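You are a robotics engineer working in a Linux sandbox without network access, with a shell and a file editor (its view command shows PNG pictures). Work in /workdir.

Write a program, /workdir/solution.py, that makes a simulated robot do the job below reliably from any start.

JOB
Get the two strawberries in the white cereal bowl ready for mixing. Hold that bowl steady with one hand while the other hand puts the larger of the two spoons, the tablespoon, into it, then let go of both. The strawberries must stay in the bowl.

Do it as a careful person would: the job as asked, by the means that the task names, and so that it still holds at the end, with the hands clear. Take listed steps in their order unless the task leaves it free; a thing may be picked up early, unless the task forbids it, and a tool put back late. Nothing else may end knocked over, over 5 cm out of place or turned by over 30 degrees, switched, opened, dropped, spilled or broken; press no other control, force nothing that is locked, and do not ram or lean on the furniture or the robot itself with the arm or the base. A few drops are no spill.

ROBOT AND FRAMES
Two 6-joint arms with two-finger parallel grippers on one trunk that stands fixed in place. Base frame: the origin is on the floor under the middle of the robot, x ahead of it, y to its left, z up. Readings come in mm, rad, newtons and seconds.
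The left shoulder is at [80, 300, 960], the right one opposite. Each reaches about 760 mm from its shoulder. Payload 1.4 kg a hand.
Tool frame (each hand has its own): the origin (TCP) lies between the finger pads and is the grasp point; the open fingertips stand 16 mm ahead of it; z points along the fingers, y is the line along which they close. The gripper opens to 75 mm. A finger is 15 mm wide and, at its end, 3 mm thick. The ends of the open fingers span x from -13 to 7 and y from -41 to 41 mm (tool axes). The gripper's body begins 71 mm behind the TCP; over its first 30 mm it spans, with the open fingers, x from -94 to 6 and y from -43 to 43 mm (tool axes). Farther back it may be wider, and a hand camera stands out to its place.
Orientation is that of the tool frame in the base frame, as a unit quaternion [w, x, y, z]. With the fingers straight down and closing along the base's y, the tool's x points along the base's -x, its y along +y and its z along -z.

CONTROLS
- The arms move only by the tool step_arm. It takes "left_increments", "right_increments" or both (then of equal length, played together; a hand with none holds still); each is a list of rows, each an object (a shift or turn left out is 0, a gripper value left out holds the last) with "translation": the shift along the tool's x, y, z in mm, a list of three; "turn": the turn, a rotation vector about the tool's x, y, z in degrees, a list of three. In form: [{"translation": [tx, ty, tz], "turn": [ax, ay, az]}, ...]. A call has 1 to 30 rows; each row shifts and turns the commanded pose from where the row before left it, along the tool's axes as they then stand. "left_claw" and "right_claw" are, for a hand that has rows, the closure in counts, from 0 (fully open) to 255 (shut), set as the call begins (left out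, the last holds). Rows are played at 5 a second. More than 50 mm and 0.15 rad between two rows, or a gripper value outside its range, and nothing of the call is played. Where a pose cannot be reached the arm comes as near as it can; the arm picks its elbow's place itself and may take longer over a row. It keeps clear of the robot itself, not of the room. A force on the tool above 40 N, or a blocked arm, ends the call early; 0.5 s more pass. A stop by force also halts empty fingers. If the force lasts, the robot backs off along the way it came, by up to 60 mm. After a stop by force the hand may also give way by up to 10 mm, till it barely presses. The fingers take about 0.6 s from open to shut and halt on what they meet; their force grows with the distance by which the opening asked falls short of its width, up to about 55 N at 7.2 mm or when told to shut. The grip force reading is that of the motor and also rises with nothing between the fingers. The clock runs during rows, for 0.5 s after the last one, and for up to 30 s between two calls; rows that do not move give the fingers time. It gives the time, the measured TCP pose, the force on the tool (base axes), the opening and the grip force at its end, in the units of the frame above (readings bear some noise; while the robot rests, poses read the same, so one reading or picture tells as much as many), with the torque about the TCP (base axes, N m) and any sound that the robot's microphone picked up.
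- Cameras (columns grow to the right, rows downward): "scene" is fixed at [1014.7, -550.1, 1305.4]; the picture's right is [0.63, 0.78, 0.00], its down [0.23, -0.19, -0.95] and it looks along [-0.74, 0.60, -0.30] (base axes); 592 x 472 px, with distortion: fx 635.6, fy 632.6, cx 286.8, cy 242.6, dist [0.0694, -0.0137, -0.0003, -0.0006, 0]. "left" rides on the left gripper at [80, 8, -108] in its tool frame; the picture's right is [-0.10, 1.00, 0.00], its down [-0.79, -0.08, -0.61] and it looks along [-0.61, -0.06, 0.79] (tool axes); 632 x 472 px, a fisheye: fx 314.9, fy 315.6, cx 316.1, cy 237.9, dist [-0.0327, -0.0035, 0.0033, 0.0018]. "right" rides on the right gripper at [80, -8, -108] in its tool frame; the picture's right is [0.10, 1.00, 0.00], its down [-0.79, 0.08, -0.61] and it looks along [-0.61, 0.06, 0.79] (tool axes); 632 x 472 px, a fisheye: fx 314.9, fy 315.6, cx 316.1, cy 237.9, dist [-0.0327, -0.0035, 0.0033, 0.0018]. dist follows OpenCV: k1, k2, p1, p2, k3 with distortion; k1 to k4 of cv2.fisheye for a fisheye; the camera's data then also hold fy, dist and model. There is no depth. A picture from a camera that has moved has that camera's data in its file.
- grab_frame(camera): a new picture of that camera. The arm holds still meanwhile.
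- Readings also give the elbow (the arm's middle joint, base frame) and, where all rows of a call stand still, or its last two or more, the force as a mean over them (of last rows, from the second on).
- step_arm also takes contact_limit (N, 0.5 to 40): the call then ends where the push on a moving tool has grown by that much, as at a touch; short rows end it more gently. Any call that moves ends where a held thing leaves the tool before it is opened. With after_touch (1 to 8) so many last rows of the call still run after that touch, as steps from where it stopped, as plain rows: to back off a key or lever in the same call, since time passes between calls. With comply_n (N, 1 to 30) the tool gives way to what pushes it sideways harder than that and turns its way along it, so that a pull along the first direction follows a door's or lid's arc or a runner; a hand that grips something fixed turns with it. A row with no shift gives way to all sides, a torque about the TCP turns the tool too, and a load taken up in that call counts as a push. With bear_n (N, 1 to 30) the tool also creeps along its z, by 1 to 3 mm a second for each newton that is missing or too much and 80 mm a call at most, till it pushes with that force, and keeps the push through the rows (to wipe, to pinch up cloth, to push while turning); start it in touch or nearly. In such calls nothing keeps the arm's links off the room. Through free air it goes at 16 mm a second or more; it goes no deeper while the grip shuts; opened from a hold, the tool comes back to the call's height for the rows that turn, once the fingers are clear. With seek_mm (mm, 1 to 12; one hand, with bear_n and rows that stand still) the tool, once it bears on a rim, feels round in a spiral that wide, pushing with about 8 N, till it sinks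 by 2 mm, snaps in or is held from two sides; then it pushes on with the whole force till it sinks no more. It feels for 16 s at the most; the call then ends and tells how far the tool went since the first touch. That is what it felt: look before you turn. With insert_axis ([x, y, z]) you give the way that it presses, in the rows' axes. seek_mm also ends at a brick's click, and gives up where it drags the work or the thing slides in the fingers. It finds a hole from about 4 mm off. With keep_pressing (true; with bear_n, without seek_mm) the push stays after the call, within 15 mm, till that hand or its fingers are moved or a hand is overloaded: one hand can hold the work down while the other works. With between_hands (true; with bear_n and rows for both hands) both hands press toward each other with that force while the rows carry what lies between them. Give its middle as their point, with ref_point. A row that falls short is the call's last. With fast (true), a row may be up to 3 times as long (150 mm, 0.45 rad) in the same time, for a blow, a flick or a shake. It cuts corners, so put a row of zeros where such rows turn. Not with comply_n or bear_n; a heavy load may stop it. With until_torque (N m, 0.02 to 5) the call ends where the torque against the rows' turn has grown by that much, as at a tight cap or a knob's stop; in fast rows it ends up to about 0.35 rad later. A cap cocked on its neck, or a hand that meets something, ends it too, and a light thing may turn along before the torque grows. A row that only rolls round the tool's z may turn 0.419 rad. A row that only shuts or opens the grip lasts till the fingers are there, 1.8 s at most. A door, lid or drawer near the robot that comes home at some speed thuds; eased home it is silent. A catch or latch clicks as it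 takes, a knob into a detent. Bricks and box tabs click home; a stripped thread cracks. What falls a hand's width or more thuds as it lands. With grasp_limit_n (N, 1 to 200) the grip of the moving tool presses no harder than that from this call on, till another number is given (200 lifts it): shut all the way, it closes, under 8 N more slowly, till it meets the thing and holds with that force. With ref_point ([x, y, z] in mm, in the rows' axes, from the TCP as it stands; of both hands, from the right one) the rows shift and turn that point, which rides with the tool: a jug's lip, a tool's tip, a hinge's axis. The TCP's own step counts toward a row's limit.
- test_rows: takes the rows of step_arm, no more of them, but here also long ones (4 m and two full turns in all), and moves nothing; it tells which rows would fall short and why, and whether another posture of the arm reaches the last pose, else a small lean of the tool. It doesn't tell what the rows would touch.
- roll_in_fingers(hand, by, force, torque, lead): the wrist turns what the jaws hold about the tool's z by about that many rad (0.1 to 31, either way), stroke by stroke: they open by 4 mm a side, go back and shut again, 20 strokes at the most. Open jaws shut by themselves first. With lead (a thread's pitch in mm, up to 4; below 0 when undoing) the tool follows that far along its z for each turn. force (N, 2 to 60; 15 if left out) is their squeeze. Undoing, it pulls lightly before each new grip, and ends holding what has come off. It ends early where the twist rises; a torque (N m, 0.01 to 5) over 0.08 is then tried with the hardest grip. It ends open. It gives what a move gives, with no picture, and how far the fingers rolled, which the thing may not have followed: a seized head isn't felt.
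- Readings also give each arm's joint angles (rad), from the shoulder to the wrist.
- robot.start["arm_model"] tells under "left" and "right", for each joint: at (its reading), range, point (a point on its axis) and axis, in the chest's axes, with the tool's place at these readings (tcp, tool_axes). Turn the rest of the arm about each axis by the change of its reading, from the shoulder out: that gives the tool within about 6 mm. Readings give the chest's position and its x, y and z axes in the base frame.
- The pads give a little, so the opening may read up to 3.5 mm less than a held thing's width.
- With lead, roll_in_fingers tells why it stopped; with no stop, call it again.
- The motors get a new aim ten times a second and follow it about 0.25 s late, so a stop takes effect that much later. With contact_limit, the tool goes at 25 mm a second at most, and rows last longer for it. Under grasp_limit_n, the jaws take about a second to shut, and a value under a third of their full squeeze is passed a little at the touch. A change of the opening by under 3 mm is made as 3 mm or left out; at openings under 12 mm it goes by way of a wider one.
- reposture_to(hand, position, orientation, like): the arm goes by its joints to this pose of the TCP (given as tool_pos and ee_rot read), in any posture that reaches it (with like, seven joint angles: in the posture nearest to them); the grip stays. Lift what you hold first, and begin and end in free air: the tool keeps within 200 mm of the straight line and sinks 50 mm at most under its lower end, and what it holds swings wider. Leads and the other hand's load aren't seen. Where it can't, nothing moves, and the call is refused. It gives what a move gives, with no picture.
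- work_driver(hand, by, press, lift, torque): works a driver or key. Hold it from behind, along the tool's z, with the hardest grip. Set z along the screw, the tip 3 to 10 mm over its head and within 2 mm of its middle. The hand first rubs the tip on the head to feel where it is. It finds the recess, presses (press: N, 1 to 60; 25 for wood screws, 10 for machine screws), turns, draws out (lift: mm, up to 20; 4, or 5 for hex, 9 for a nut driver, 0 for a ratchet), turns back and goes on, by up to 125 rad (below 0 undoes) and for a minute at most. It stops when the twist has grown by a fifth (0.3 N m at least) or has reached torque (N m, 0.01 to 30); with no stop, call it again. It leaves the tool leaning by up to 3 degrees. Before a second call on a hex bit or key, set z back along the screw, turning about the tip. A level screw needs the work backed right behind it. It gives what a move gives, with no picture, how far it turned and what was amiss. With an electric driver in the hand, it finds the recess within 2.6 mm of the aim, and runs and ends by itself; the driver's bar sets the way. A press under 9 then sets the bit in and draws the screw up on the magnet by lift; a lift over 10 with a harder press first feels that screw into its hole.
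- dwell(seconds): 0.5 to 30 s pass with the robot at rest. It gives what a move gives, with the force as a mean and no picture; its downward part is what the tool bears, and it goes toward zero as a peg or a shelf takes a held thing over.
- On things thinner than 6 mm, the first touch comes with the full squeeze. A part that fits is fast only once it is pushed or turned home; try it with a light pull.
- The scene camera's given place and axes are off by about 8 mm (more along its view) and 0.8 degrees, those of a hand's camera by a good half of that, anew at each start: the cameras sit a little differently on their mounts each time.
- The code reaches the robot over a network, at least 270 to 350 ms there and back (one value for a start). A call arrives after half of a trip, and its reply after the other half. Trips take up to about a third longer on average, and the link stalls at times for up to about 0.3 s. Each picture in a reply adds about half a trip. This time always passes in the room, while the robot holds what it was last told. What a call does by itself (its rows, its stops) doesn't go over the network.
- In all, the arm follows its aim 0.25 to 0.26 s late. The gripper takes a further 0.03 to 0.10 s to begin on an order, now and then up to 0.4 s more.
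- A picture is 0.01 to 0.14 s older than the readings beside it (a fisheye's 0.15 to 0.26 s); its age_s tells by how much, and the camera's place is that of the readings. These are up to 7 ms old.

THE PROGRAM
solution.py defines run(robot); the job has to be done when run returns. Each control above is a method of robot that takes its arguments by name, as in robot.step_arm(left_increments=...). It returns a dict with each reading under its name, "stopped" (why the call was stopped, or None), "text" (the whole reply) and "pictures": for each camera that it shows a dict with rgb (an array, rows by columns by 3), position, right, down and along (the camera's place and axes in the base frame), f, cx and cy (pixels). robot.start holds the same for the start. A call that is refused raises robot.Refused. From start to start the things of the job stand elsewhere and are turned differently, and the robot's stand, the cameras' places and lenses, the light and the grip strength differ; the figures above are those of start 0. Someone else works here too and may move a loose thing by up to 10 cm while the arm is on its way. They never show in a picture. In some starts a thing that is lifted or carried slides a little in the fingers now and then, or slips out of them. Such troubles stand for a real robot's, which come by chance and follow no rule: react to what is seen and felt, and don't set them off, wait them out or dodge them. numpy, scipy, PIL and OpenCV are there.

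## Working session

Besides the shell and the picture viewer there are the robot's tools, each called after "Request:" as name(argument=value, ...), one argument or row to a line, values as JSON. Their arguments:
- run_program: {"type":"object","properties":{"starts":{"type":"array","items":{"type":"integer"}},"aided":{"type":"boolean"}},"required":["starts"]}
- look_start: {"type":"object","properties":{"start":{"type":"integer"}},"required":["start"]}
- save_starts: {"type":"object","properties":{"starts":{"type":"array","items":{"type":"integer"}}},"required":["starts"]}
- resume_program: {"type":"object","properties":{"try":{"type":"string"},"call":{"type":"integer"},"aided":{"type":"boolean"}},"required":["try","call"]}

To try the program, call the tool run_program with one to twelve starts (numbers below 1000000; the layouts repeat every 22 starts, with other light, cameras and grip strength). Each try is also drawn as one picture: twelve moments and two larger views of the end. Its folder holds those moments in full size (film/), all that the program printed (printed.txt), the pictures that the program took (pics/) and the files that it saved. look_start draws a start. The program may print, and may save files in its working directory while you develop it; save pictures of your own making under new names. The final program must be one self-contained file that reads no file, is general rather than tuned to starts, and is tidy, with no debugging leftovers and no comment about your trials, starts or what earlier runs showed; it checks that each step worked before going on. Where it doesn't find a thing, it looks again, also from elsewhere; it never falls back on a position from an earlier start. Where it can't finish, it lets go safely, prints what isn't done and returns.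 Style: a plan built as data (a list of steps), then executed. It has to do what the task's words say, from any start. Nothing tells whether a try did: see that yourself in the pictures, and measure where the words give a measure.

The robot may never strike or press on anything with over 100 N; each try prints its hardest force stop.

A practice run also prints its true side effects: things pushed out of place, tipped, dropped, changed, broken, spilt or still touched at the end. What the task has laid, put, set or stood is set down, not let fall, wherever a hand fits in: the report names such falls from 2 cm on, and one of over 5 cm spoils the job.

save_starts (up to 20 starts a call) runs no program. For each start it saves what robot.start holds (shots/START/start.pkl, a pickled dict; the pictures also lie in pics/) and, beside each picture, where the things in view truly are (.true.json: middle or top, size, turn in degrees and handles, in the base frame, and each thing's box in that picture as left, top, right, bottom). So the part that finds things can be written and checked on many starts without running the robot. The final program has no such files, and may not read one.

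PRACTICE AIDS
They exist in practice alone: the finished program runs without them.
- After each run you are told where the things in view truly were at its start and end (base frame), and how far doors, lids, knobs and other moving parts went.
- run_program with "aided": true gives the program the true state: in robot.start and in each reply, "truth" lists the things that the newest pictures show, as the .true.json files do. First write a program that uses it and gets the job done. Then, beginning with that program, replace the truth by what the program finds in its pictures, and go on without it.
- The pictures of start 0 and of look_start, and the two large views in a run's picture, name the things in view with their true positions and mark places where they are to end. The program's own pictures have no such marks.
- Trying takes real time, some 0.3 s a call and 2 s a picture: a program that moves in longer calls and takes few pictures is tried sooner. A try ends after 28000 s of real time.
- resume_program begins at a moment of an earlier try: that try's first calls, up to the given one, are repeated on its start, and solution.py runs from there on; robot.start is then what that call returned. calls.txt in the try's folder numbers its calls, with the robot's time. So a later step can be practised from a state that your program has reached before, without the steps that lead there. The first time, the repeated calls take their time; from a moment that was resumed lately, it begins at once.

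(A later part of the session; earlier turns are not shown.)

View /workdir/runs/008_start77/film.png

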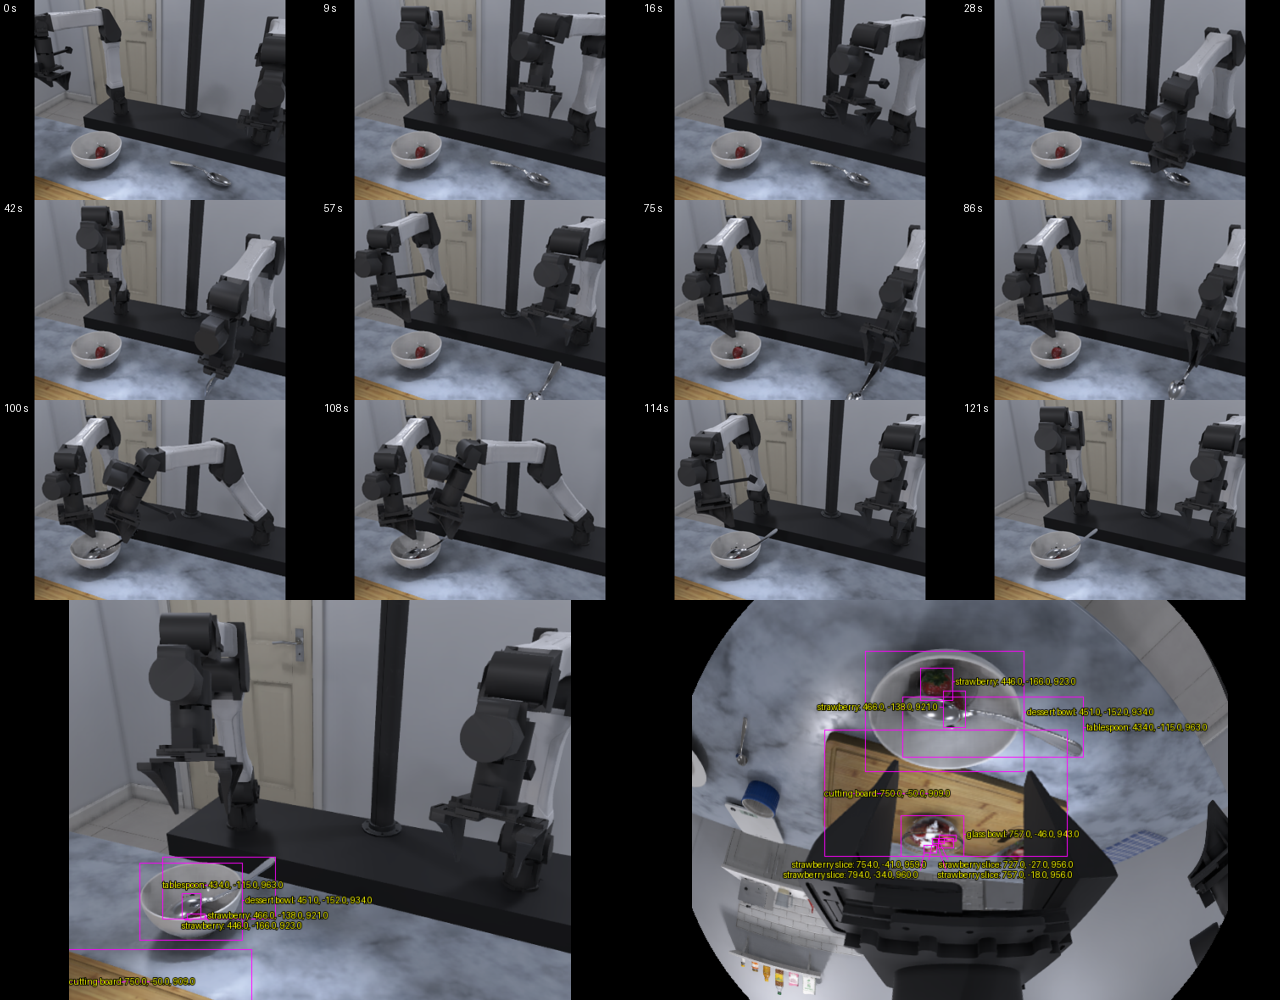

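```bash
cd /workdir/dev && wc -l main.py && sed -n 1,420p main.py
```

```text
860 main.py
"""Hold the white bowl by its rim with the right hand while the left hand lays the tablespoon in it.

Poses are 4 x 4 matrices in the base frame; lengths are in mm and angles in degrees unless said otherwise.
"""
import itertools

import cv2
import numpy as np
from scipy.spatial.transform import Rotation

COUNTER = 900.0                     # height of the worktop
RIM_RADIUS, RIM_HEIGHT = 73.0, 68.0
WALL_LEAN = 13.0                    # of the bowl's wall just under the rim, from upright
BOWL_OUTSIDE = ((76, 68), (72, 48), (62, 27), (45, 10), (32, 0))    # radius, height

# The tablespoon as it lies: distance from its middle toward the head, half width, height of its edge.
SPOON = np.array([(-97.5, 0, 2), (-95, 6.5, 2.3), (-90, 9.5, 3), (-80, 9.4, 5.3), (-60, 7.9, 10.3),
                  (-40, 6.2, 15.3), (-25, 5, 19), (-10, 3.9, 20), (5, 3.5, 20.3), (15, 3.9, 19.5),
                  (25, 4.9, 15), (30, 6.8, 12), (35, 13.2, 11.5), (45, 20, 11.5), (60, 22, 11.8),
                  (75, 19.3, 12.3), (87, 13.6, 13), (95, 6, 14), (97, 0, 14)])
NECK, HANDLE, REST = -8.0, -52.0, -26.0     # where it is taken to shift it, to put it in, and rests on the rim

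# One open finger's outline as the hand's camera sees it, in the tool frame.
FINGER = np.array([(-34, 37.5, -25), (-4.5, 37.5, 16), (5.2, 37.5, 16), (5.2, 40.6, 16),
                   (7, 42.3, -4), (7, 47.5, -22), (7, 55.7, -40)])
# The hand behind its fingertips, as balls in the tool frame: x, y, z, radius.
HAND_BALLS = np.array([(x, y, -85, 18) for x in (-80, -45, -8) for y in (-38, 0, 38)]
                      + [(-10, -28, -48, 16), (-10, 28, -48, 16), (90, 0, -122, 24), (45, 0, -132, 10),
                         (-44, 0, -130, 45), (-75, 0, -170, 55)], float)
DOWN = np.diag([-1.0, 1, -1, 1])    # fingers down, closing along y
SAFE_HEIGHT = COUNTER + 110         # the TCP travels no lower


class Trouble(Exception):
    """A step did not work out."""


# ---------------------------------------------------------------- geometry

def shift(x=0.0, y=0.0, z=0.0):
    pose = np.eye(4)
    pose[:3, 3] = x, y, z
    return pose


def turn(axis, degrees):
    c, s = np.cos(np.radians(degrees)), np.sin(np.radians(degrees))
    i, j = {"x": (1, 2), "y": (2, 0), "z": (0, 1)}[axis]
    pose = np.eye(4)
    pose[i, i], pose[i, j], pose[j, i], pose[j, j] = c, -s, s, c
    return pose


def apply(pose, points):
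    return np.asarray(points, float) @ pose[:3, :3].T + pose[:3, 3]


def rotation_between(a, b):
    return Rotation.from_matrix(a[:3, :3].T @ b[:3, :3]).as_rotvec()


def heading_of(pose):
    return np.degrees(np.arctan2(pose[1, 0], pose[0, 0]))


def wrap(degrees):
    return (degrees + 180) % 360 - 180


def apart(a, b):
    """The distance between two poses, seen from above."""
    return np.linalg.norm(a[:2, 3] - b[:2, 3])


def on_counter(x, y, heading=0.0):
    return shift(x, y, COUNTER) @ turn("z", heading)


def spoon_point(along):
    return np.array([along, 0, np.interp(along, SPOON[:, 0], SPOON[:, 2])])


def flattened(spoon, along=0.0):
    """A fitted pose of the spoon laid flat on the counter, with the point at `along` kept in place."""
    return on_counter(*apply(spoon, spoon_point(along))[:2], heading_of(spoon)) @ shift(-along)


def spoon_grip(along, lean, side=0.0, flip=0.0):
    """The tool in the spoon's frame, its fingertips on the counter, leaning along the spoon and across it."""
    height = 16 * np.cos(np.radians(lean)) + 6 * abs(np.sin(np.radians(lean)))
    slip = np.tan(np.radians(side)) * (spoon_point(along)[2] - height)
    return shift(along, slip, height) @ turn("x", side) @ turn("y", -lean) @ turn("z", flip) @ DOWN


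def rim_grip(bearing, lean, flip):
    """The tool in the bowl's frame, astride the rim."""
    return (turn("z", bearing) @ shift(RIM_RADIUS, 0, RIM_HEIGHT) @ turn("y", WALL_LEAN) @ turn("x", lean)
            @ turn("z", 90 + flip) @ DOWN)


def laid(heading, pitch, along=REST):
    """The spoon in the bowl's frame, head down inside and its handle on the rim."""
    return (turn("z", heading) @ shift(-RIM_RADIUS, 0, RIM_HEIGHT) @ turn("y", pitch)
            @ shift(*-spoon_point(along)) @ shift(z=1.5))


def glide(start, goal, spin=None):
    """Poses that lead from one level pose to another, turning by `spin` (the short way if None)."""
    spin = wrap(heading_of(goal) - heading_of(start)) if spin is None else spin
    way = goal[:3, 3] - start[:3, 3]
    count = int(max(np.linalg.norm(way) / 16, abs(spin) / 6)) + 1
    return [shift(*(part * way)) @ start @ turn("z", part * spin) for part in np.arange(1, count + 1) / count]


def resample(curve, count):
    run = np.r_[0, np.cumsum(np.linalg.norm(np.diff(curve, axis=0), axis=1))]
    return np.stack([np.interp(np.linspace(0, run[-1], count), run, column) for column in curve.T], 1)


def circle(radius, height, count):
    angle = np.linspace(0, 2 * np.pi, count)
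    return np.stack([radius * np.cos(angle), radius * np.sin(angle), np.full(count, height)], 1)


def varied(pose, offsets):
    """Copies of a pose, each shifted and turned in its own axes by a row of six offsets."""
    change = np.tile(np.eye(4), (len(offsets), 1, 1))
    change[:, :3, 3] = offsets[:, :3]
    change[:, :3, :3] = Rotation.from_rotvec(offsets[:, 3:], degrees=True).as_matrix()
    return pose @ change


# ---------------------------------------------------------------- seeing

def slope_of(layer, blur):
    layer = cv2.GaussianBlur(layer, (0, 0), blur)
    return cv2.Sobel(layer, -1, 1, 0) + 1j * cv2.Sobel(layer, -1, 0, 1)


class Picture:
    """A camera picture, reduced to a field of sharp edges with their directions."""

    def __init__(self, data, offset=(0, 0, 0)):
        self.data, self.eye = data, np.add(data["position"], offset, dtype=float)
        self.axes = np.array([data["right"], data["down"], data["along"]], float)
        self.light = np.log(np.asarray(data["rgb"], np.float32) + 12)
        self.clear, self.fields = np.ones(self.light.shape[:2], np.uint8), {}
        if data["model"] == "fisheye":
            rows, columns = np.indices(self.clear.shape)
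            self.clear[np.hypot(columns - data["cx"], rows - data["cy"]) > 1.03 * data["f"]] = 0
        fine, coarse = slope_of(self.light.mean(2), 0.8), slope_of(self.light.mean(2), 2.5)
        self.energy, self.lie = np.maximum((fine * np.conj(fine - coarse)).real, 0), -np.exp(2j * np.angle(fine))
        self.grain = 8 * np.percentile(self.energy[self.clear > 0], 35)
        red, green, blue = cv2.split(cv2.GaussianBlur(self.light, (0, 0), 1.2))
        self.warm, self.red = np.clip(4 * (red - blue) - 1.2, 0, 1), (red - green > 0.5).astype(np.uint8)

    def project(self, points):
        """Pixels of points given in the base frame."""
        x, y, z = np.moveaxis((points - self.eye.astype(points.dtype)) @ self.axes.T.astype(points.dtype), -1, 0)
        k = [float(value) for value in self.data["dist"]]
        if self.data["model"] == "fisheye":
            across = np.hypot(x, y) + 1e-6
            angle = np.arctan2(across, z)
            a2 = np.minimum(angle * angle, 1.7)
            gain = angle * (1 + a2 * (k[0] + a2 * (k[1] + a2 * (k[2] + a2 * k[3])))) / across
        else:
            z = np.maximum(z, 1)
            r2 = np.minimum((x * x + y * y) / (z * z), 1)
            gain = (1 + r2 * (k[0] + r2 * (k[1] + r2 * k[4]))) / z
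        return np.stack([self.data["cx"] + self.data["f"] * gain * x,
                         self.data["cy"] + self.data["fy"] * gain * y], -1)

    def region(self, points, hull=True):
        """The pixels within the hull of some points in the room, or within a closed line through them."""
        pixels = np.clip(self.project(points), -9999, 9999).astype(np.int32)
        return cv2.fillPoly(np.zeros_like(self.clear), [cv2.convexHull(pixels) if hull else pixels], 1)

    def hide(self, region, margin=3):
        """Leave a region out of account."""
        disc = cv2.getStructuringElement(cv2.MORPH_ELLIPSE, (2 * margin + 1,) * 2)
        self.clear, self.fields = self.clear * (1 - cv2.dilate(region, disc)), {}

    def hide_hand(self, hand, margin=5):
        finger = np.vstack([FINGER, (7, 68, -58), (7, 37.5, -75), (-60, 37.5, -65)]) + (0, hand.width / 2 - 37.5, 0)
        body = np.array([(x, y, z) for x, z in ((-94, -68), (6, -68), (6, -130)) for y in (-55, 0, 55)])
        for part in (finger, finger * (1, -1, 1), body):
            self.hide(self.region(apply(hand.pose, part)), margin)

    def hide_bowl(self, bowl):
        self.hide(self.region(apply(bowl, np.vstack([circle(*ring, 40) for ring in BOWL_OUTSIDE]))))

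    def hide_coloured(self, margin):
        self.hide(cv2.morphologyEx((self.warm > 0.3).astype(np.uint8), cv2.MORPH_OPEN, np.ones((5, 5))), margin)

    def hide_floor(self, edge):
        corners = np.array([(edge, -700), (edge, 700), (edge + 500, 700), (edge + 500, -700), (edge, -700)])
        self.hide(1 - self.region(resample(np.c_[corners, np.full(5, COUNTER)], 381), hull=False))

    def field(self, floor, blur):
        """Per pixel: the edge's direction as a doubled angle, any edge or warm colour, and whether it shows."""
        blur = max(0.5, round(2 * blur) / 2)
        if (floor, blur) not in self.fields:
            strength = self.energy / (self.energy + self.grain + floor)
            layers = np.dstack([strength * self.lie.real, strength * self.lie.imag,
                                np.maximum(strength, self.warm), self.clear]) * self.clear[..., None]
            self.fields[floor, blur] = cv2.GaussianBlur(layers.astype(np.float32), (0, 0), blur)
        return self.fields[floor, blur]

    def blur_for(self, place, mm):
        """The blur in pixels that so many mm make at this place."""
        return mm * self.data["f"] / np.linalg.norm(place - self.eye)

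    def trace(self, poses, curve, field):
        """For each pose, as means over a curve: the edge along it and any edge there; less if little shows."""
        poses = poses.astype(np.float32)
        pixels = self.project(curve.astype(np.float32) @ poses[:, :3, :3].transpose(0, 2, 1) + poses[:, None, :3, 3])
        found = cv2.remap(field, (pixels[:, 1:] + pixels[:, :-1]) / 2, None, cv2.INTER_LINEAR)
        du, dv = np.moveaxis(np.diff(pixels, axis=1), -1, 0)
        along = (found[..., 0] * (du * du - dv * dv) + found[..., 1] * 2 * du * dv) / (du * du + dv * dv + 1e-3)
        seen = 0.6 * found[..., 3].mean(1) + 0.4
        return along.mean(1) / seen, found[..., 2].mean(1) / seen


def spoon_curves(count):
    """Left and right: the edges of the handle and of the head, a line within the head and one round it all."""
    around = np.vstack([(-112, 0, 2), (-108, 14, 2), SPOON[2:-2] + (0, 15, 0), (108, 15, 14), (113, 0, 14)])
    parts = [SPOON[:11], SPOON[11:], SPOON[11:-1] * (1, 0.45, 0.8), around]
    return [resample(part, count) * (1, side, 1) for part in parts for side in (1, -1)]


SPOON_CURVES = {True: spoon_curves(10), False: spoon_curves(33)}


def spoon_match(picture, poses, blur, coarse=False):
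    """High where handle and head are outlined on both sides, the head glints, and the ground around is plain."""
    field = picture.field(0.15, blur)
    along, busy = np.array([picture.trace(poses, curve, field) for curve in SPOON_CURVES[coarse]]).transpose(1, 0, 2)
    edges = 0.65 * along[:4] + 0.35 * busy[:4]
    return (edges.mean(0) + edges.min(0)) / 2 + 0.3 * busy[4:6].min(0) - 0.8 * busy[6:].mean(0)


def outline_match(picture, poses, blur):
    """High where the spoon's outline runs along edges, whatever lies around it."""
    field = picture.field(0.1, blur)
    return np.mean([picture.trace(poses, curve, field)[0] for curve in SPOON_CURVES[False][:4]], axis=0)


def bowl_match(picture, poses, blur, coarse=False):
    """High where the rim is outlined and the wall under it is plain."""
    count, field = 41 if coarse else 121, picture.field(0.005, blur)
    rim = picture.trace(poses, circle(RIM_RADIUS + 0.5, RIM_HEIGHT - 1, count), field)[0]
    return rim - 0.7 * picture.trace(poses, circle(RIM_RADIUS - 10, RIM_HEIGHT - 16, count // 2), field)[1]


def finger_match(picture, poses, blur):
    """High where both open fingers are outlined."""
    outline, field = resample(FINGER, 81), picture.field(0.3, blur)
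    return sum(picture.trace(poses, outline * (1, side, 1), field)[0] for side in (1, -1)) / 2


def refine(match, picture, pose, spread, doubt=0.005, seed=0):
    """The best (pose, score) near a pose, by a shrinking random search; straying one `spread` costs `doubt`."""
    random, spread = np.random.default_rng(seed), np.array(spread, float)
    mean, scatter = np.zeros(6), np.diag(spread)
    for mm in (3.0, 2.5, 2.0, 2.0, 1.5, 1.5, 1.0, 1.0, 0.8, 0.8, 0.6, 0.6):
        offsets = mean + random.standard_normal((150 * np.count_nonzero(spread), len(scatter))) @ scatter
        scores = match(picture, varied(pose, offsets), picture.blur_for(pose[:3, 3], mm))
        best = offsets[np.argsort(doubt * ((offsets / (spread + 1e-9)) ** 2).sum(1) - scores)[:30]]
        scatter = np.vstack([(best - mean) / np.sqrt(len(best)), np.diag(spread) * 0.03])
        mean = best.mean(0)
    pose = varied(pose, mean[None])
    return pose[0], float(match(picture, pose, picture.blur_for(pose[0, :3, 3], 0.6))[0])


def fit(match, picture, pose, spread, doubt=0.005):
    """The best of several searches near a pose."""
    return max((refine(match, picture, pose, spread, doubt, seed) for seed in range(3)), key=lambda item: item[1])


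def search(match, picture, middle, span, headings, spread):
    """The best (pose, score) on the counter within `span` of `middle`."""
    grid = np.mgrid[-span[0]:span[0]:5, -span[1]:span[1]:5].reshape(2, -1).T + middle[:2, 3]
    poses = np.tile(on_counter(0, 0), (len(grid), 1, 1))
    poses[:, :2, 3] = grid
    blur = picture.blur_for(middle[:3, 3], 3)
    scores = np.array([match(picture, poses @ turn("z", heading), blur, True) for heading in headings])
    found = []
    for _ in range(4):
        h, p = np.unravel_index(scores.argmax(), scores.shape)
        found.append(refine(match, picture, poses[p] @ turn("z", headings[h]), spread))
        scores[np.ix_(np.abs(wrap(np.subtract(headings, headings[h]))) < 25,
                      np.linalg.norm(grid - grid[p], axis=1) < 25)] = -9
    return max(found, key=lambda item: item[1])


def find_edge(picture, behind):
    """The x of the counter's front edge, or None: the first long line across, coming from x = `behind`."""
    xs, ys = np.arange(behind, behind - 300, -2.0), np.arange(-500, 500, 3.0)
    pixels = picture.project(np.stack(np.meshgrid(xs, ys, [COUNTER], indexing="ij"), -1)[:, :, 0]).astype(np.float32)
    colour = cv2.blur(cv2.remap(cv2.GaussianBlur(picture.light, (0, 0), 0.8), pixels, None, cv2.INTER_LINEAR), (15, 1))
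    seen = cv2.erode(cv2.remap(picture.clear, pixels, None, cv2.INTER_NEAREST), np.ones((11, 15)))[2:-2] > 0
    step = colour[4:] - colour[:-4]
    step = cv2.dilate(np.abs(step.mean(2)) + 3 * np.abs(step[..., 0] - step[..., 2]), np.ones((5, 1)))
    line = np.array([np.percentile(row[ok], 30) if ok.sum() > 50 else 0 for row, ok in zip(step, seen)])
    if not (line > 0.13).any():
        return None
    first = np.argmax(line > 0.13)
    return float(xs[2 + first + np.argmax(line[first:] > 0.6 * line[first:first + 6].max())] - 2)


def berries_in(picture, bowl):
    """How much red shows within the rim, in square mm."""
    red = picture.red * picture.clear * picture.region(apply(bowl, circle(RIM_RADIUS, RIM_HEIGHT, 40)))
    return red.sum() / picture.blur_for(apply(bowl, (0, 0, 20)), 1) ** 2


# ---------------------------------------------------------------- moving

class Hand:
    """One arm: its kinematics, its camera, and moves to poses given in the base frame."""

    def __init__(self, robot, side):
        self.robot, self.side, self.reading = robot, side, robot.start
        self.aim = self.pose            # the commanded pose, from which the rows count
        self.mount = None               # how far the camera sits from its given place, in the tool frame
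        model = robot.start["arm_model"][side]
        point = np.array(model["point"]) + robot.start["chest position"]
        tcp, axes = np.array(model["tcp"]) + robot.start["chest position"], np.array(model["tool_axes"])
        self.wrist = np.array([axes[0] @ (point[6] - tcp), 0, axes[2] @ (point[5] - tcp)])
        self.base = np.array([point[0, 0], point[0, 1], point[1, 2]])
        self.shoulder = np.linalg.norm(point[1, :2] - point[0, :2])
        self.upper, self.fore = np.linalg.norm(point[3] - point[1]), np.linalg.norm(point[4] - point[3])
        self.link = np.linalg.norm(apply(self.pose, self.wrist) - point[4])
        self.limits = np.diff(model["range"])[4:, 0] / 2

    @property
    def pose(self):
        w, x, y, z = self.reading[self.side + "_ee_rot"]
        pose = shift(*self.reading[self.side + "_tool_pos"])
        pose[:3, :3] = Rotation.from_quat([x, y, z, w]).as_matrix()
        return pose

    @property
    def width(self):
        return self.reading[self.side + "_grip_width"]

    def bearing(self, pose):
        """The direction from the shoulder to a pose, seen from above."""
        return np.degrees(np.arctan2(pose[1, 3] - self.base[1], pose[0, 3] - self.base[0]))

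    def posture(self, pose):
        """The arm's swing and the wrist's pitch, side bend and roll (rad) at this pose."""
        wrist = apply(pose, self.wrist) - self.base
        swing = np.arctan2(wrist[1], wrist[0])
        m = turn("z", -np.degrees(swing)) @ pose @ DOWN
        return np.array([swing, np.arctan2(m[0, 2], m[2, 2]), -np.arcsin(np.clip(m[1, 2], -1, 1)),
                         np.arctan2(m[1, 0], m[1, 1])])

    def slack(self, pose):
        """How far inside the arm's range a pose lies, in mm (a degree at a joint counts as 3 mm)."""
        _, pitch, side, roll = self.posture(pose)
        wrist = apply(pose, self.wrist) - self.base
        out = np.hypot(wrist[0], wrist[1]) - self.shoulder + self.link * np.sin(pitch)
        up = wrist[2] + self.link * np.cos(pitch)
        span = np.hypot(out, up)
        dip = np.arccos(np.clip((span ** 2 + self.fore ** 2 - self.upper ** 2) / (2 * span * self.fore), -1, 1))
        bend = np.pi + pitch - (np.arctan2(out, up) + dip) - 0.24
        joints = 3 * np.degrees(self.limits - np.abs([bend, side, roll])).min()
        return min(joints, self.upper + self.fore - span, span - 170, out - 60)

    def play(self, poses, **options):
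        """Lead the tool through these poses, one row each, and let it come to rest."""
        poses = list(poses) + [poses[-1]]
        for first in range(0, len(poses), 30):
            rows, last = [], self.aim
            for pose in poses[first:first + 30]:
                rows.append({"translation": (last[:3, :3].T @ (pose[:3, 3] - last[:3, 3])).tolist(),
                             "turn": np.degrees(rotation_between(last, pose)).tolist()})
                last = pose
            self.reading = self.robot.step_arm(**{self.side + "_increments": rows}, **options)
            if self.reading["stopped"] or np.linalg.norm(self.pose[:3, 3] - last[:3, 3]) > 30:
                self.aim = self.pose
                raise Trouble(f"the {self.side} arm stopped: {self.reading['stopped'] or 'it fell short'}")
            self.aim = last

    def move(self, pose, step=12.0, **options):
        """Go in a straight line, `step` mm a row."""
        start, spin = self.aim, rotation_between(self.aim, pose)
        way = pose[:3, 3] - start[:3, 3]
        count = int(max(np.linalg.norm(way) / step, np.linalg.norm(spin) / (0.005 * step))) + 1
        poses = []
        for part in np.arange(1, count + 1) / count:
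            poses.append(shift(*(start[:3, 3] + part * way)))
            poses[-1][:3, :3] = start[:3, :3] @ Rotation.from_rotvec(part * spin).as_matrix()
        self.play(poses, **options)

    def steer(self, pose, step=8.0, **options):
        """Go to a pose nearby, allowing for how far the tool now trails its command."""
        self.move(shift(*np.clip(self.aim[:3, 3] - self.pose[:3, 3], -10, 10)) @ pose, step, **options)

    def route(self, start, goal):
        """A straight way for the TCP on which the wrist's joints turn evenly."""
        a, b = self.posture(start), self.posture(goal)
        way = goal[:3, 3] - start[:3, 3]
        count = int(max(np.linalg.norm(way) / 25, np.abs(b - a).sum() / 0.13)) + 1
        poses = []
        for part in np.arange(1, count + 1) / count:
            swing, pitch, side, roll = np.degrees(a + part * (b - a))
            poses.append(shift(*(start[:3, 3] + part * way)) @ turn("z", swing) @ turn("y", pitch)
                         @ turn("x", side) @ turn("z", roll) @ DOWN)
        return poses

    def rise(self):
        """Lift the tool straight to a safe height, or as near to it as the arm gets."""
        for lift in np.arange(SAFE_HEIGHT - self.aim[2, 3], 0, -10):
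            if self.slack(shift(z=lift) @ self.aim) > 3:
                return self.move(shift(z=lift) @ self.aim, 20)

    def travel(self, goal, **options):
        """Go to a pose over the top of the things on the counter."""
```

```bash
cd /workdir/dev && sed -n 420,760p main.py
```

```text
        """Go to a pose over the top of the things on the counter."""
        self.rise()
        lifts = [lift for lift in np.arange(SAFE_HEIGHT - goal[2, 3], 0, -10) if self.slack(shift(z=lift) @ goal) > 3]
        over = shift(z=lifts[0]) @ goal if lifts else goal
        self.play(self.route(self.aim, over) + (self.route(over, goal) if lifts else []), **options)

    def point_at(self, place, distance=150):
        """Bring a place into the clear part of the camera's view, from as steeply above as the arm can."""
        for back, tilt in itertools.product((0, 50, 100), range(15, 50, 5)):
            pose = (shift(*place[:3, 3]) @ turn("z", self.bearing(place)) @ shift(-back) @ turn("y", -tilt)
                    @ shift(z=distance) @ DOWN)
            if self.slack(pose) > 10:
                return self.travel(pose, **self.claw(75))
        raise Trouble("that place is out of reach")

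    def claw(self, opening):
        return {self.side + "_claw": int(round(255 * (1 - opening / 75)))}

    def fingers(self, opening, force=200):
        self.play([self.aim] * (7 if opening == 0 else 3), **self.claw(opening), grasp_limit_n=force)

    def look(self):
        """A picture from the hand's camera, whose true place on the hand is taken from the open fingers."""
        data = self.robot.grab_frame(camera=self.side)["pictures"][self.side]
        if self.mount is None and self.width > 73:
            fingers, score = refine(finger_match, Picture(data), self.pose, (4, 4, 4, 0, 0, 0))
            if score > 0.35:
                self.mount = (np.linalg.inv(fingers) @ self.pose)[:3, 3]
            dbg("mount", self.side, self.mount, score)  # DEBUG
        picture = Picture(data, (0, 0, 0) if self.mount is None else self.pose[:3, :3] @ self.mount)
        picture.hide_hand(self, 14 if self.mount is None else 5)
        return picture


# ---------------------------------------------------------------- the job

class Job:
    """What is known about the counter, and the steps of the job."""

    def __init__(self, robot):
        self.robot, self.left, self.right = robot, Hand(robot, "left"), Hand(robot, "right")
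        self.edge = self.bowl = self.spoon = None   # as last seen
        self.hold = None                            # the right tool in the bowl's frame
        self.ways = []                              # (lean, heading, pitch) by which the spoon can go in
        self.grip = self.goal = None                # the left tool in the spoon's frame; the spoon in the bowl's
        self.trail = []                             # the left tool's poses since it took the spoon
        self.spoon_is_in = False

    # -- looking

    def scene(self):
        return Picture(self.robot.grab_frame(camera="scene")["pictures"]["scene"])

    def locate(self, hand, see, hints, what):
        """Point a hand at each hinted place till `see` finds the thing in the middle of its view."""
        for place in hints:
            for _ in range(3):
                hand.point_at(place)
                found = see(hand.look(), place)
                if found is None:
                    break
                if apart(found, place) < 40:
                    return found
                place = shift(*found[:2, 3], place[2, 3])
        raise Trouble(f"{what} is not to be seen")

    def see_bowl(self, picture, place):
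        pose, score = search(bowl_match, picture, on_counter(*place[:2, 3]), (150, 200), [0], (9, 9, 8, 0, 0, 0))
        dbg("see_bowl", pose[:3, 3], score, berries_in(picture, pose))  # DEBUG
        return pose if score > 0.33 and berries_in(picture, pose) > 100 else None

    def bare(self, picture):
        """Keep of a picture only the bare counter and the cutlery on it."""
        picture.hide_bowl(self.bowl)
        picture.hide_floor(self.edge - 3)
        picture.hide_coloured(11)
        return picture

    def see_spoon(self, picture, place, span=(130, 150), least=0.33):
        pose, score = search(spoon_match, self.bare(picture), place, span, range(0, 360, 6), (8, 8, 8, 0, 2, 3))
        dbg("see_spoon", pose[:3, 3], heading_of(pose), score)  # DEBUG
        return flattened(pose) if score > least else None

    def bowl_hints(self):
        pose, score = search(bowl_match, self.scene(), on_counter(540, -80), (220, 330), [0], (5, 5, 0, 0, 0, 0))
        dbg("scene bowl", pose[:3, 3], score)  # DEBUG
        seen = ([pose] if score > 0.3 else []) + ([] if self.bowl is None else [self.bowl])
        sweep = [on_counter(x, y) for x in (480, 620) for y in (-150, -350, 50)]
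        return [shift(z=40) @ place for place in seen + sweep]

    def spoon_hints(self):
        if self.spoon is not None:
            yield self.spoon
        pose, score = search(spoon_match, self.bare(self.scene()), on_counter(self.edge + 130, 120), (150, 260),
                             range(0, 360, 6), (4, 4, 0, 0, 0, 3))
        dbg("scene spoon", pose[:3, 3], heading_of(pose), score)  # DEBUG
        if score > 0.25:
            yield pose
        for behind, y in itertools.product((110, 220), (170, 20, 320)):
            yield on_counter(self.edge + behind, y)

    def sight_spoon(self, along):
        """Correct the spoon's pose from close by. Seen end-on, only its place across the view is sure."""
        picture = self.bare(self.left.look())
        pose, score = fit(spoon_match, picture, self.spoon, (6, 6, 5, 0, 2.5, 3))
        change = np.linalg.inv(self.spoon @ shift(along)) @ flattened(pose, along) @ shift(along)
        sight = picture.eye - self.spoon[:3, 3]
        steep = sight[2] > 0.7 * np.hypot(*sight[:2])
        dbg("sight_spoon", change[:3, 3], heading_of(change), 'z', apply(pose, spoon_point(along))[2] - COUNTER - spoon_point(along)[2], score, steep)  # DEBUG
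        if score < (0.28 if steep else 0.15) or np.linalg.norm(change[:2, 3]) > 25:
            raise Trouble("the tablespoon is no longer where it lay")
        if not steep:
            change = shift(y=change[1, 3])
        self.spoon = self.spoon @ shift(along) @ change @ shift(-along)

    def sight_bowl(self):
        """The bowl's pose as the right hand sees it, with the tilt that the hand's own unknown lean gives it."""
        picture = self.right.look()
        pose, score = fit(bowl_match, picture, self.bowl @ shift(z=RIM_HEIGHT * 0), (6, 6, 6, 2.5, 2.5, 0))
        dbg("sight_bowl", pose[:3, 3], np.degrees(rotation_between(np.eye(4), pose)), score, 'rim', apply(pose, (0, 0, RIM_HEIGHT)))  # DEBUG
        if score < 0.28 or apart(pose, self.bowl) > 30:
            raise Trouble("the bowl is no longer where it stood")
        return pose

    def sight_carried(self):
        """The carried spoon's pose as the right hand sees it; as reckoned from the left arm if it is unclear."""
        reckoned = self.left.pose @ np.linalg.inv(self.grip)
        picture = self.right.look()
        picture.hide_hand(self.left, 3)
        pose, score = fit(outline_match, picture, reckoned, (8, 6, 8, 0, 5, 3), 0.01)
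        dbg("sight_carried", pose[:3, 3], (np.linalg.inv(reckoned) @ pose)[:3, 3], np.degrees(rotation_between(reckoned, pose)), score)  # DEBUG
        return pose if score > 0.25 else reckoned

    def see_spoon_in_bowl(self, picture):
        """Whether the spoon lies with its head down in the bowl."""
        picture.hide_coloured(2)
        poses = np.array([self.bowl @ laid(heading, pitch, along) @ turn("z", skew) for heading, pitch, along, skew
                          in itertools.product(range(0, 360, 6), (8, 16, 24), (-32, -20, -8), (-14, -7, 0, 7, 14))])
        scores = spoon_match(picture, poses, picture.blur_for(self.bowl[:3, 3], 3), True)
        pose, score = max((refine(spoon_match, picture, poses[index], (6, 5, 6, 0, 4, 4))
                           for index in np.argsort(-scores)[:4]), key=lambda item: item[1])
        head = apply(np.linalg.inv(self.bowl) @ pose, spoon_point(60))
        dbg("in_bowl", pose[:3, 3], heading_of(pose), head, score)  # DEBUG
        return score > 0.25 and np.hypot(*head[:2]) < 55 and head[2] < RIM_HEIGHT

    # -- planning

    def clearance(self, pose, holding=True):
        """The least gap between the left hand at this pose and the counter, the bowl and the hand on it."""
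        balls, radius = apply(pose, HAND_BALLS[:, :3]), HAND_BALLS[:, 3]
        height, out = balls[:, 2] - COUNTER, np.linalg.norm(balls[:, :2] - self.bowl[:2, 3], axis=1) - RIM_RADIUS - 3
        gaps = [np.hypot(np.maximum(self.edge - 8 - balls[:, 0], 0), np.maximum(height, 0)),
                np.hypot(np.maximum(out, 0), np.maximum(height - RIM_HEIGHT, 0))]
        if holding:
            others = apply(self.bowl @ self.hold, HAND_BALLS[:, :3])
            gaps.append((np.linalg.norm(balls[:, None] - others, axis=2) - radius).min(1) - 5)
        return (np.min(gaps, axis=0) - radius).min()

    def passable(self, spoons, grip, holding, margin=3):
        """Whether the left hand can lead the spoon through these poses without meeting anything."""
        for spoon in spoons:
            outline = apply(spoon, SPOON_CURVES[True][0].tolist() + SPOON_CURVES[True][2].tolist()
                            + SPOON_CURVES[True][1].tolist() + SPOON_CURVES[True][3].tolist())
            low = spoon[2, 3] > COUNTER + 1 and spoon[2, 3] < COUNTER + RIM_HEIGHT + 15
            if low and np.linalg.norm(outline[:, :2] - self.bowl[:2, 3], axis=1).min() < RIM_RADIUS + 12:
                return False
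            if self.left.slack(spoon @ grip) < margin or self.clearance(spoon @ grip, holding) < 12:
                return False
        return True

    def plan_hold(self, way):
        """A grip on the near right of the rim, clear of the left hand, from which the camera overlooks the bowl."""
        def cost(choice):
            return abs(choice[0] + 135) + 1.5 * abs(choice[1]) + choice[2] / 2

        for choice in sorted(itertools.product(range(-175, -84, 5), range(-45, 46, 5), (0, 180)), key=cost):
            self.hold = rim_grip(*choice)
            pose = self.bowl @ self.hold
            if min(self.right.slack(pose), self.right.slack(pose @ shift(z=-50))) > 15 and self.reaches(way, True):
                dbg("hold", choice)  # DEBUG
                return
        raise Trouble("the bowl is out of the right hand's reach")

    def reaches(self, way, holding):
        """Whether the left hand can lay the spoon in by this way."""
        lean, heading, pitch = way
        poses = [self.bowl @ spoon @ spoon_grip(HANDLE, lean) for spoon in (laid(heading, pitch), self.above(heading))]
        return all(self.left.slack(pose) > 15 and self.clearance(pose, holding) > 15 for pose in poses)

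    def plan_ways(self):
        """Choose the hold on the bowl and, for each lean of the left fingers, the best lie of the spoon in it."""
        def cost(way):
            return 0.5 * abs(way[0] - 42) + 0.3 * abs(way[1] + 62) + 2 * (20 - way[2])

        ways = sorted(itertools.product(range(27, 73, 3), range(-92, -16, 5), (20, 17, 14, 11, 8)), key=cost)
        best = next((way for way in ways if self.reaches(way, False)), None)
        if best is None:
            raise Trouble("the bowl is out of the left hand's reach")
        self.plan_hold(best)
        by_lean = {}
        for way in ways:
            if way[0] not in by_lean and way[2] >= best[2] - 3 and self.reaches(way, True):
                by_lean[way[0]] = way
        self.ways = list(by_lean.values())
        dbg("ways", self.ways)  # DEBUG

    @staticmethod
    def above(heading):
        """The spoon in the bowl's frame, level over its place."""
        return shift(z=50) @ laid(heading, 0)

    def plan_carry(self, spoon, way):
        """The spoon's poses from where it lies to over the bowl, as low as may be; None if there is no such path."""
        grip, over = spoon_grip(HANDLE, way[0]), self.bowl @ self.above(way[1])
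        outside = over @ shift(-150)
        for lift in (38, 60, over[2, 3] - COUNTER):
            stops = [spoon, shift(z=lift) @ spoon, shift(z=COUNTER + lift - over[2, 3]) @ outside, outside, over]
            path = [pose for start, goal in zip(stops, stops[1:]) for pose in glide(start, goal)]
            if self.passable([spoon], grip, True, 15) and self.passable(path, grip, True):
                return path
        return None

    def way_for(self, spoon, play=0):
        """The first way by which the spoon can go from this pose into the bowl, even if it is `play` mm off."""
        for way in self.ways:
            grip = spoon_grip(HANDLE, way[0])
            nearby = [shift(x, y) @ spoon for x, y in ((play, 0), (-play, 0), (0, play), (0, -play))]
            if self.passable(nearby, grip, True, 15) and self.plan_carry(spoon, way):
                return way
        return None

    def plan_shift(self):
        """A grip on the neck and a path that leave the spoon handy: at the counter's edge, its head away."""
        place = on_counter(self.edge + 125, max(self.bowl[1, 3] + 330, 220))
        goals = {heading: place @ turn("z", heading) for heading in range(-180, 180, 10)}
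        for heading in range(-50, 51, 10):
            goals[heading] = shift(97 * (np.cos(np.radians(heading)) - 1)) @ goals[heading]
        penalty = {heading: 0.5 * abs(heading + 10) + 100 * (abs(heading) > 50 or not self.way_for(goal, 10))
                   for heading, goal in goals.items()}
        grips = [choice for choice in itertools.product((NECK, -22, 8), range(-40, 41, 5), range(-35, 36, 5), (0, 180))
                 if self.passable([self.spoon, shift(z=50) @ self.spoon], spoon_grip(*choice), False, 12)]

        def cost(item):
            (along, lean, side, _), heading = item
            return penalty[heading] + 0.4 * abs(along - NECK) + 0.5 * abs(lean) + 3 * abs(side) + 0.3 * side ** 2

        start = shift(z=24) @ self.spoon
        for choice, heading in sorted(itertools.product(grips, goals), key=cost):
            grip, goal = spoon_grip(*choice), shift(z=24) @ goals[heading]
            if not self.passable([goals[heading], shift(z=50) @ goals[heading]], grip, False, 10):
                continue
            spin = wrap(heading - heading_of(start))
            for whole, early in itertools.product((spin, spin - 360 * np.sign(spin)), (0, 0.3)):
                between = goal @ turn("z", (early - 1) * whole)
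                path = glide(self.spoon, start) + glide(start, between, early * whole) + glide(between, goal, (1 - early) * whole)
                if self.passable(path, grip, False):
                    dbg("shift", choice, heading, whole, early, penalty[heading])  # DEBUG
                    return choice, path
        raise Trouble("the tablespoon is out of the left hand's reach")

    # -- handling

    def take_spoon(self, along, lean, side=0, flip=0):
        """Close in on the spoon, looking twice, feel for the counter and shut the fingers."""
        left, grip = self.left, spoon_grip(along, lean, side, flip)
        views = [shift(z=60) @ self.spoon @ spoon_grip(along, steeper, side, flip) for steeper in range(15, lean, 5)]
        left.travel(next((view for view in views if left.slack(view) > 8), shift(z=50) @ self.spoon @ grip))
        self.sight_spoon(along)
        left.play(left.route(left.aim, shift(z=25) @ self.spoon @ grip), **left.claw(40))
        self.sight_spoon(along)
        left.steer(shift(z=12) @ self.spoon @ grip, **left.claw(40 - min(abs(side), 20)))
        self.touch_down(self.spoon @ grip)
        dbg("touch", (np.linalg.inv(self.spoon @ grip) @ left.pose)[:3, 3], left.pose[:3, 3] - (self.spoon @ grip)[:3, 3])  # DEBUG
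        self.grip, self.trail = grip, [left.pose]
        left.fingers(0, FORCE)
        left.look()  # DEBUG
        if abs(left.width - 2 * np.interp(along, SPOON[:, 0], SPOON[:, 1]) + 1) > 4.5:
            raise Trouble("the fingers missed the tablespoon's edges")

    def touch_down(self, pose):
        """Sink till the fingertips rest on the counter: the soft arm then stays behind its command."""
        left = self.left
        left.steer(shift(z=-3) @ pose, 6)
        for _ in range(3):
            height = left.pose[2, 3]
            left.move(shift(z=-5) @ left.aim, 5)
            if height - left.pose[2, 3] < 2:
                break

    def carry(self, path, least):
        """Lead the spoon along a path, checking on the way that the fingers stay `least` mm apart."""
        for part in (path[:3], path[3:]):
            self.trail += [pose @ self.grip for pose in part]
            self.left.play([pose @ self.grip for pose in part])
            self.left.look()  # DEBUG
            if self.left.width < least:
                raise Trouble("the tablespoon slipped")

    def let_go_safely(self):
        """Take a spoon that is still held back to where it lay, open both hands and lift them clear."""
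        for action in (self.put_back, self.release_spoon, self.release_bowl):
            try:
                action()
            except (Trouble, self.robot.Refused) as trouble:
                print("While letting go:", trouble)

    def put_back(self):
        if self.trail and 1.2 < self.left.width < 25:
            nearest = int(np.argmin([np.linalg.norm(pose - self.left.pose) for pose in self.trail]))
            self.left.move(self.trail[nearest])
            self.left.play(self.trail[nearest::-1])

    # -- the steps

    def find_bowl(self):
        self.left.rise()
        self.right.rise()
        self.bowl = on_counter(*self.locate(self.right, self.see_bowl, self.bowl_hints(), "the bowl")[:2, 3])

    def find_counter_edge(self):
        x = self.bowl[0, 3]
        for back, y in ((150, 170), (210, 220), (100, 120), (270, 170)):
            if self.edge is not None:
                break
            self.left.travel(shift(min(x - back, 460), y, COUNTER + 170) @ turn("y", -20) @ DOWN, **self.left.claw(75))
            picture = self.left.look()
            picture.hide_bowl(self.bowl)
            self.edge = find_edge(picture, x)
            dbg("edge", self.edge)  # DEBUG
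        if self.edge is None:
            raise Trouble("the counter's edge is not to be seen")

    def find_spoon(self):
        self.spoon = self.locate(self.left, self.see_spoon, self.spoon_hints(), "the tablespoon")

    def lay_spoon_handy(self):
        """If the spoon can't be taken by its handle as it lies, shift and turn it on the counter."""
        for _ in range(4):
            if self.way_for(self.spoon, 8):
                return
            choice, path = self.plan_shift()
```

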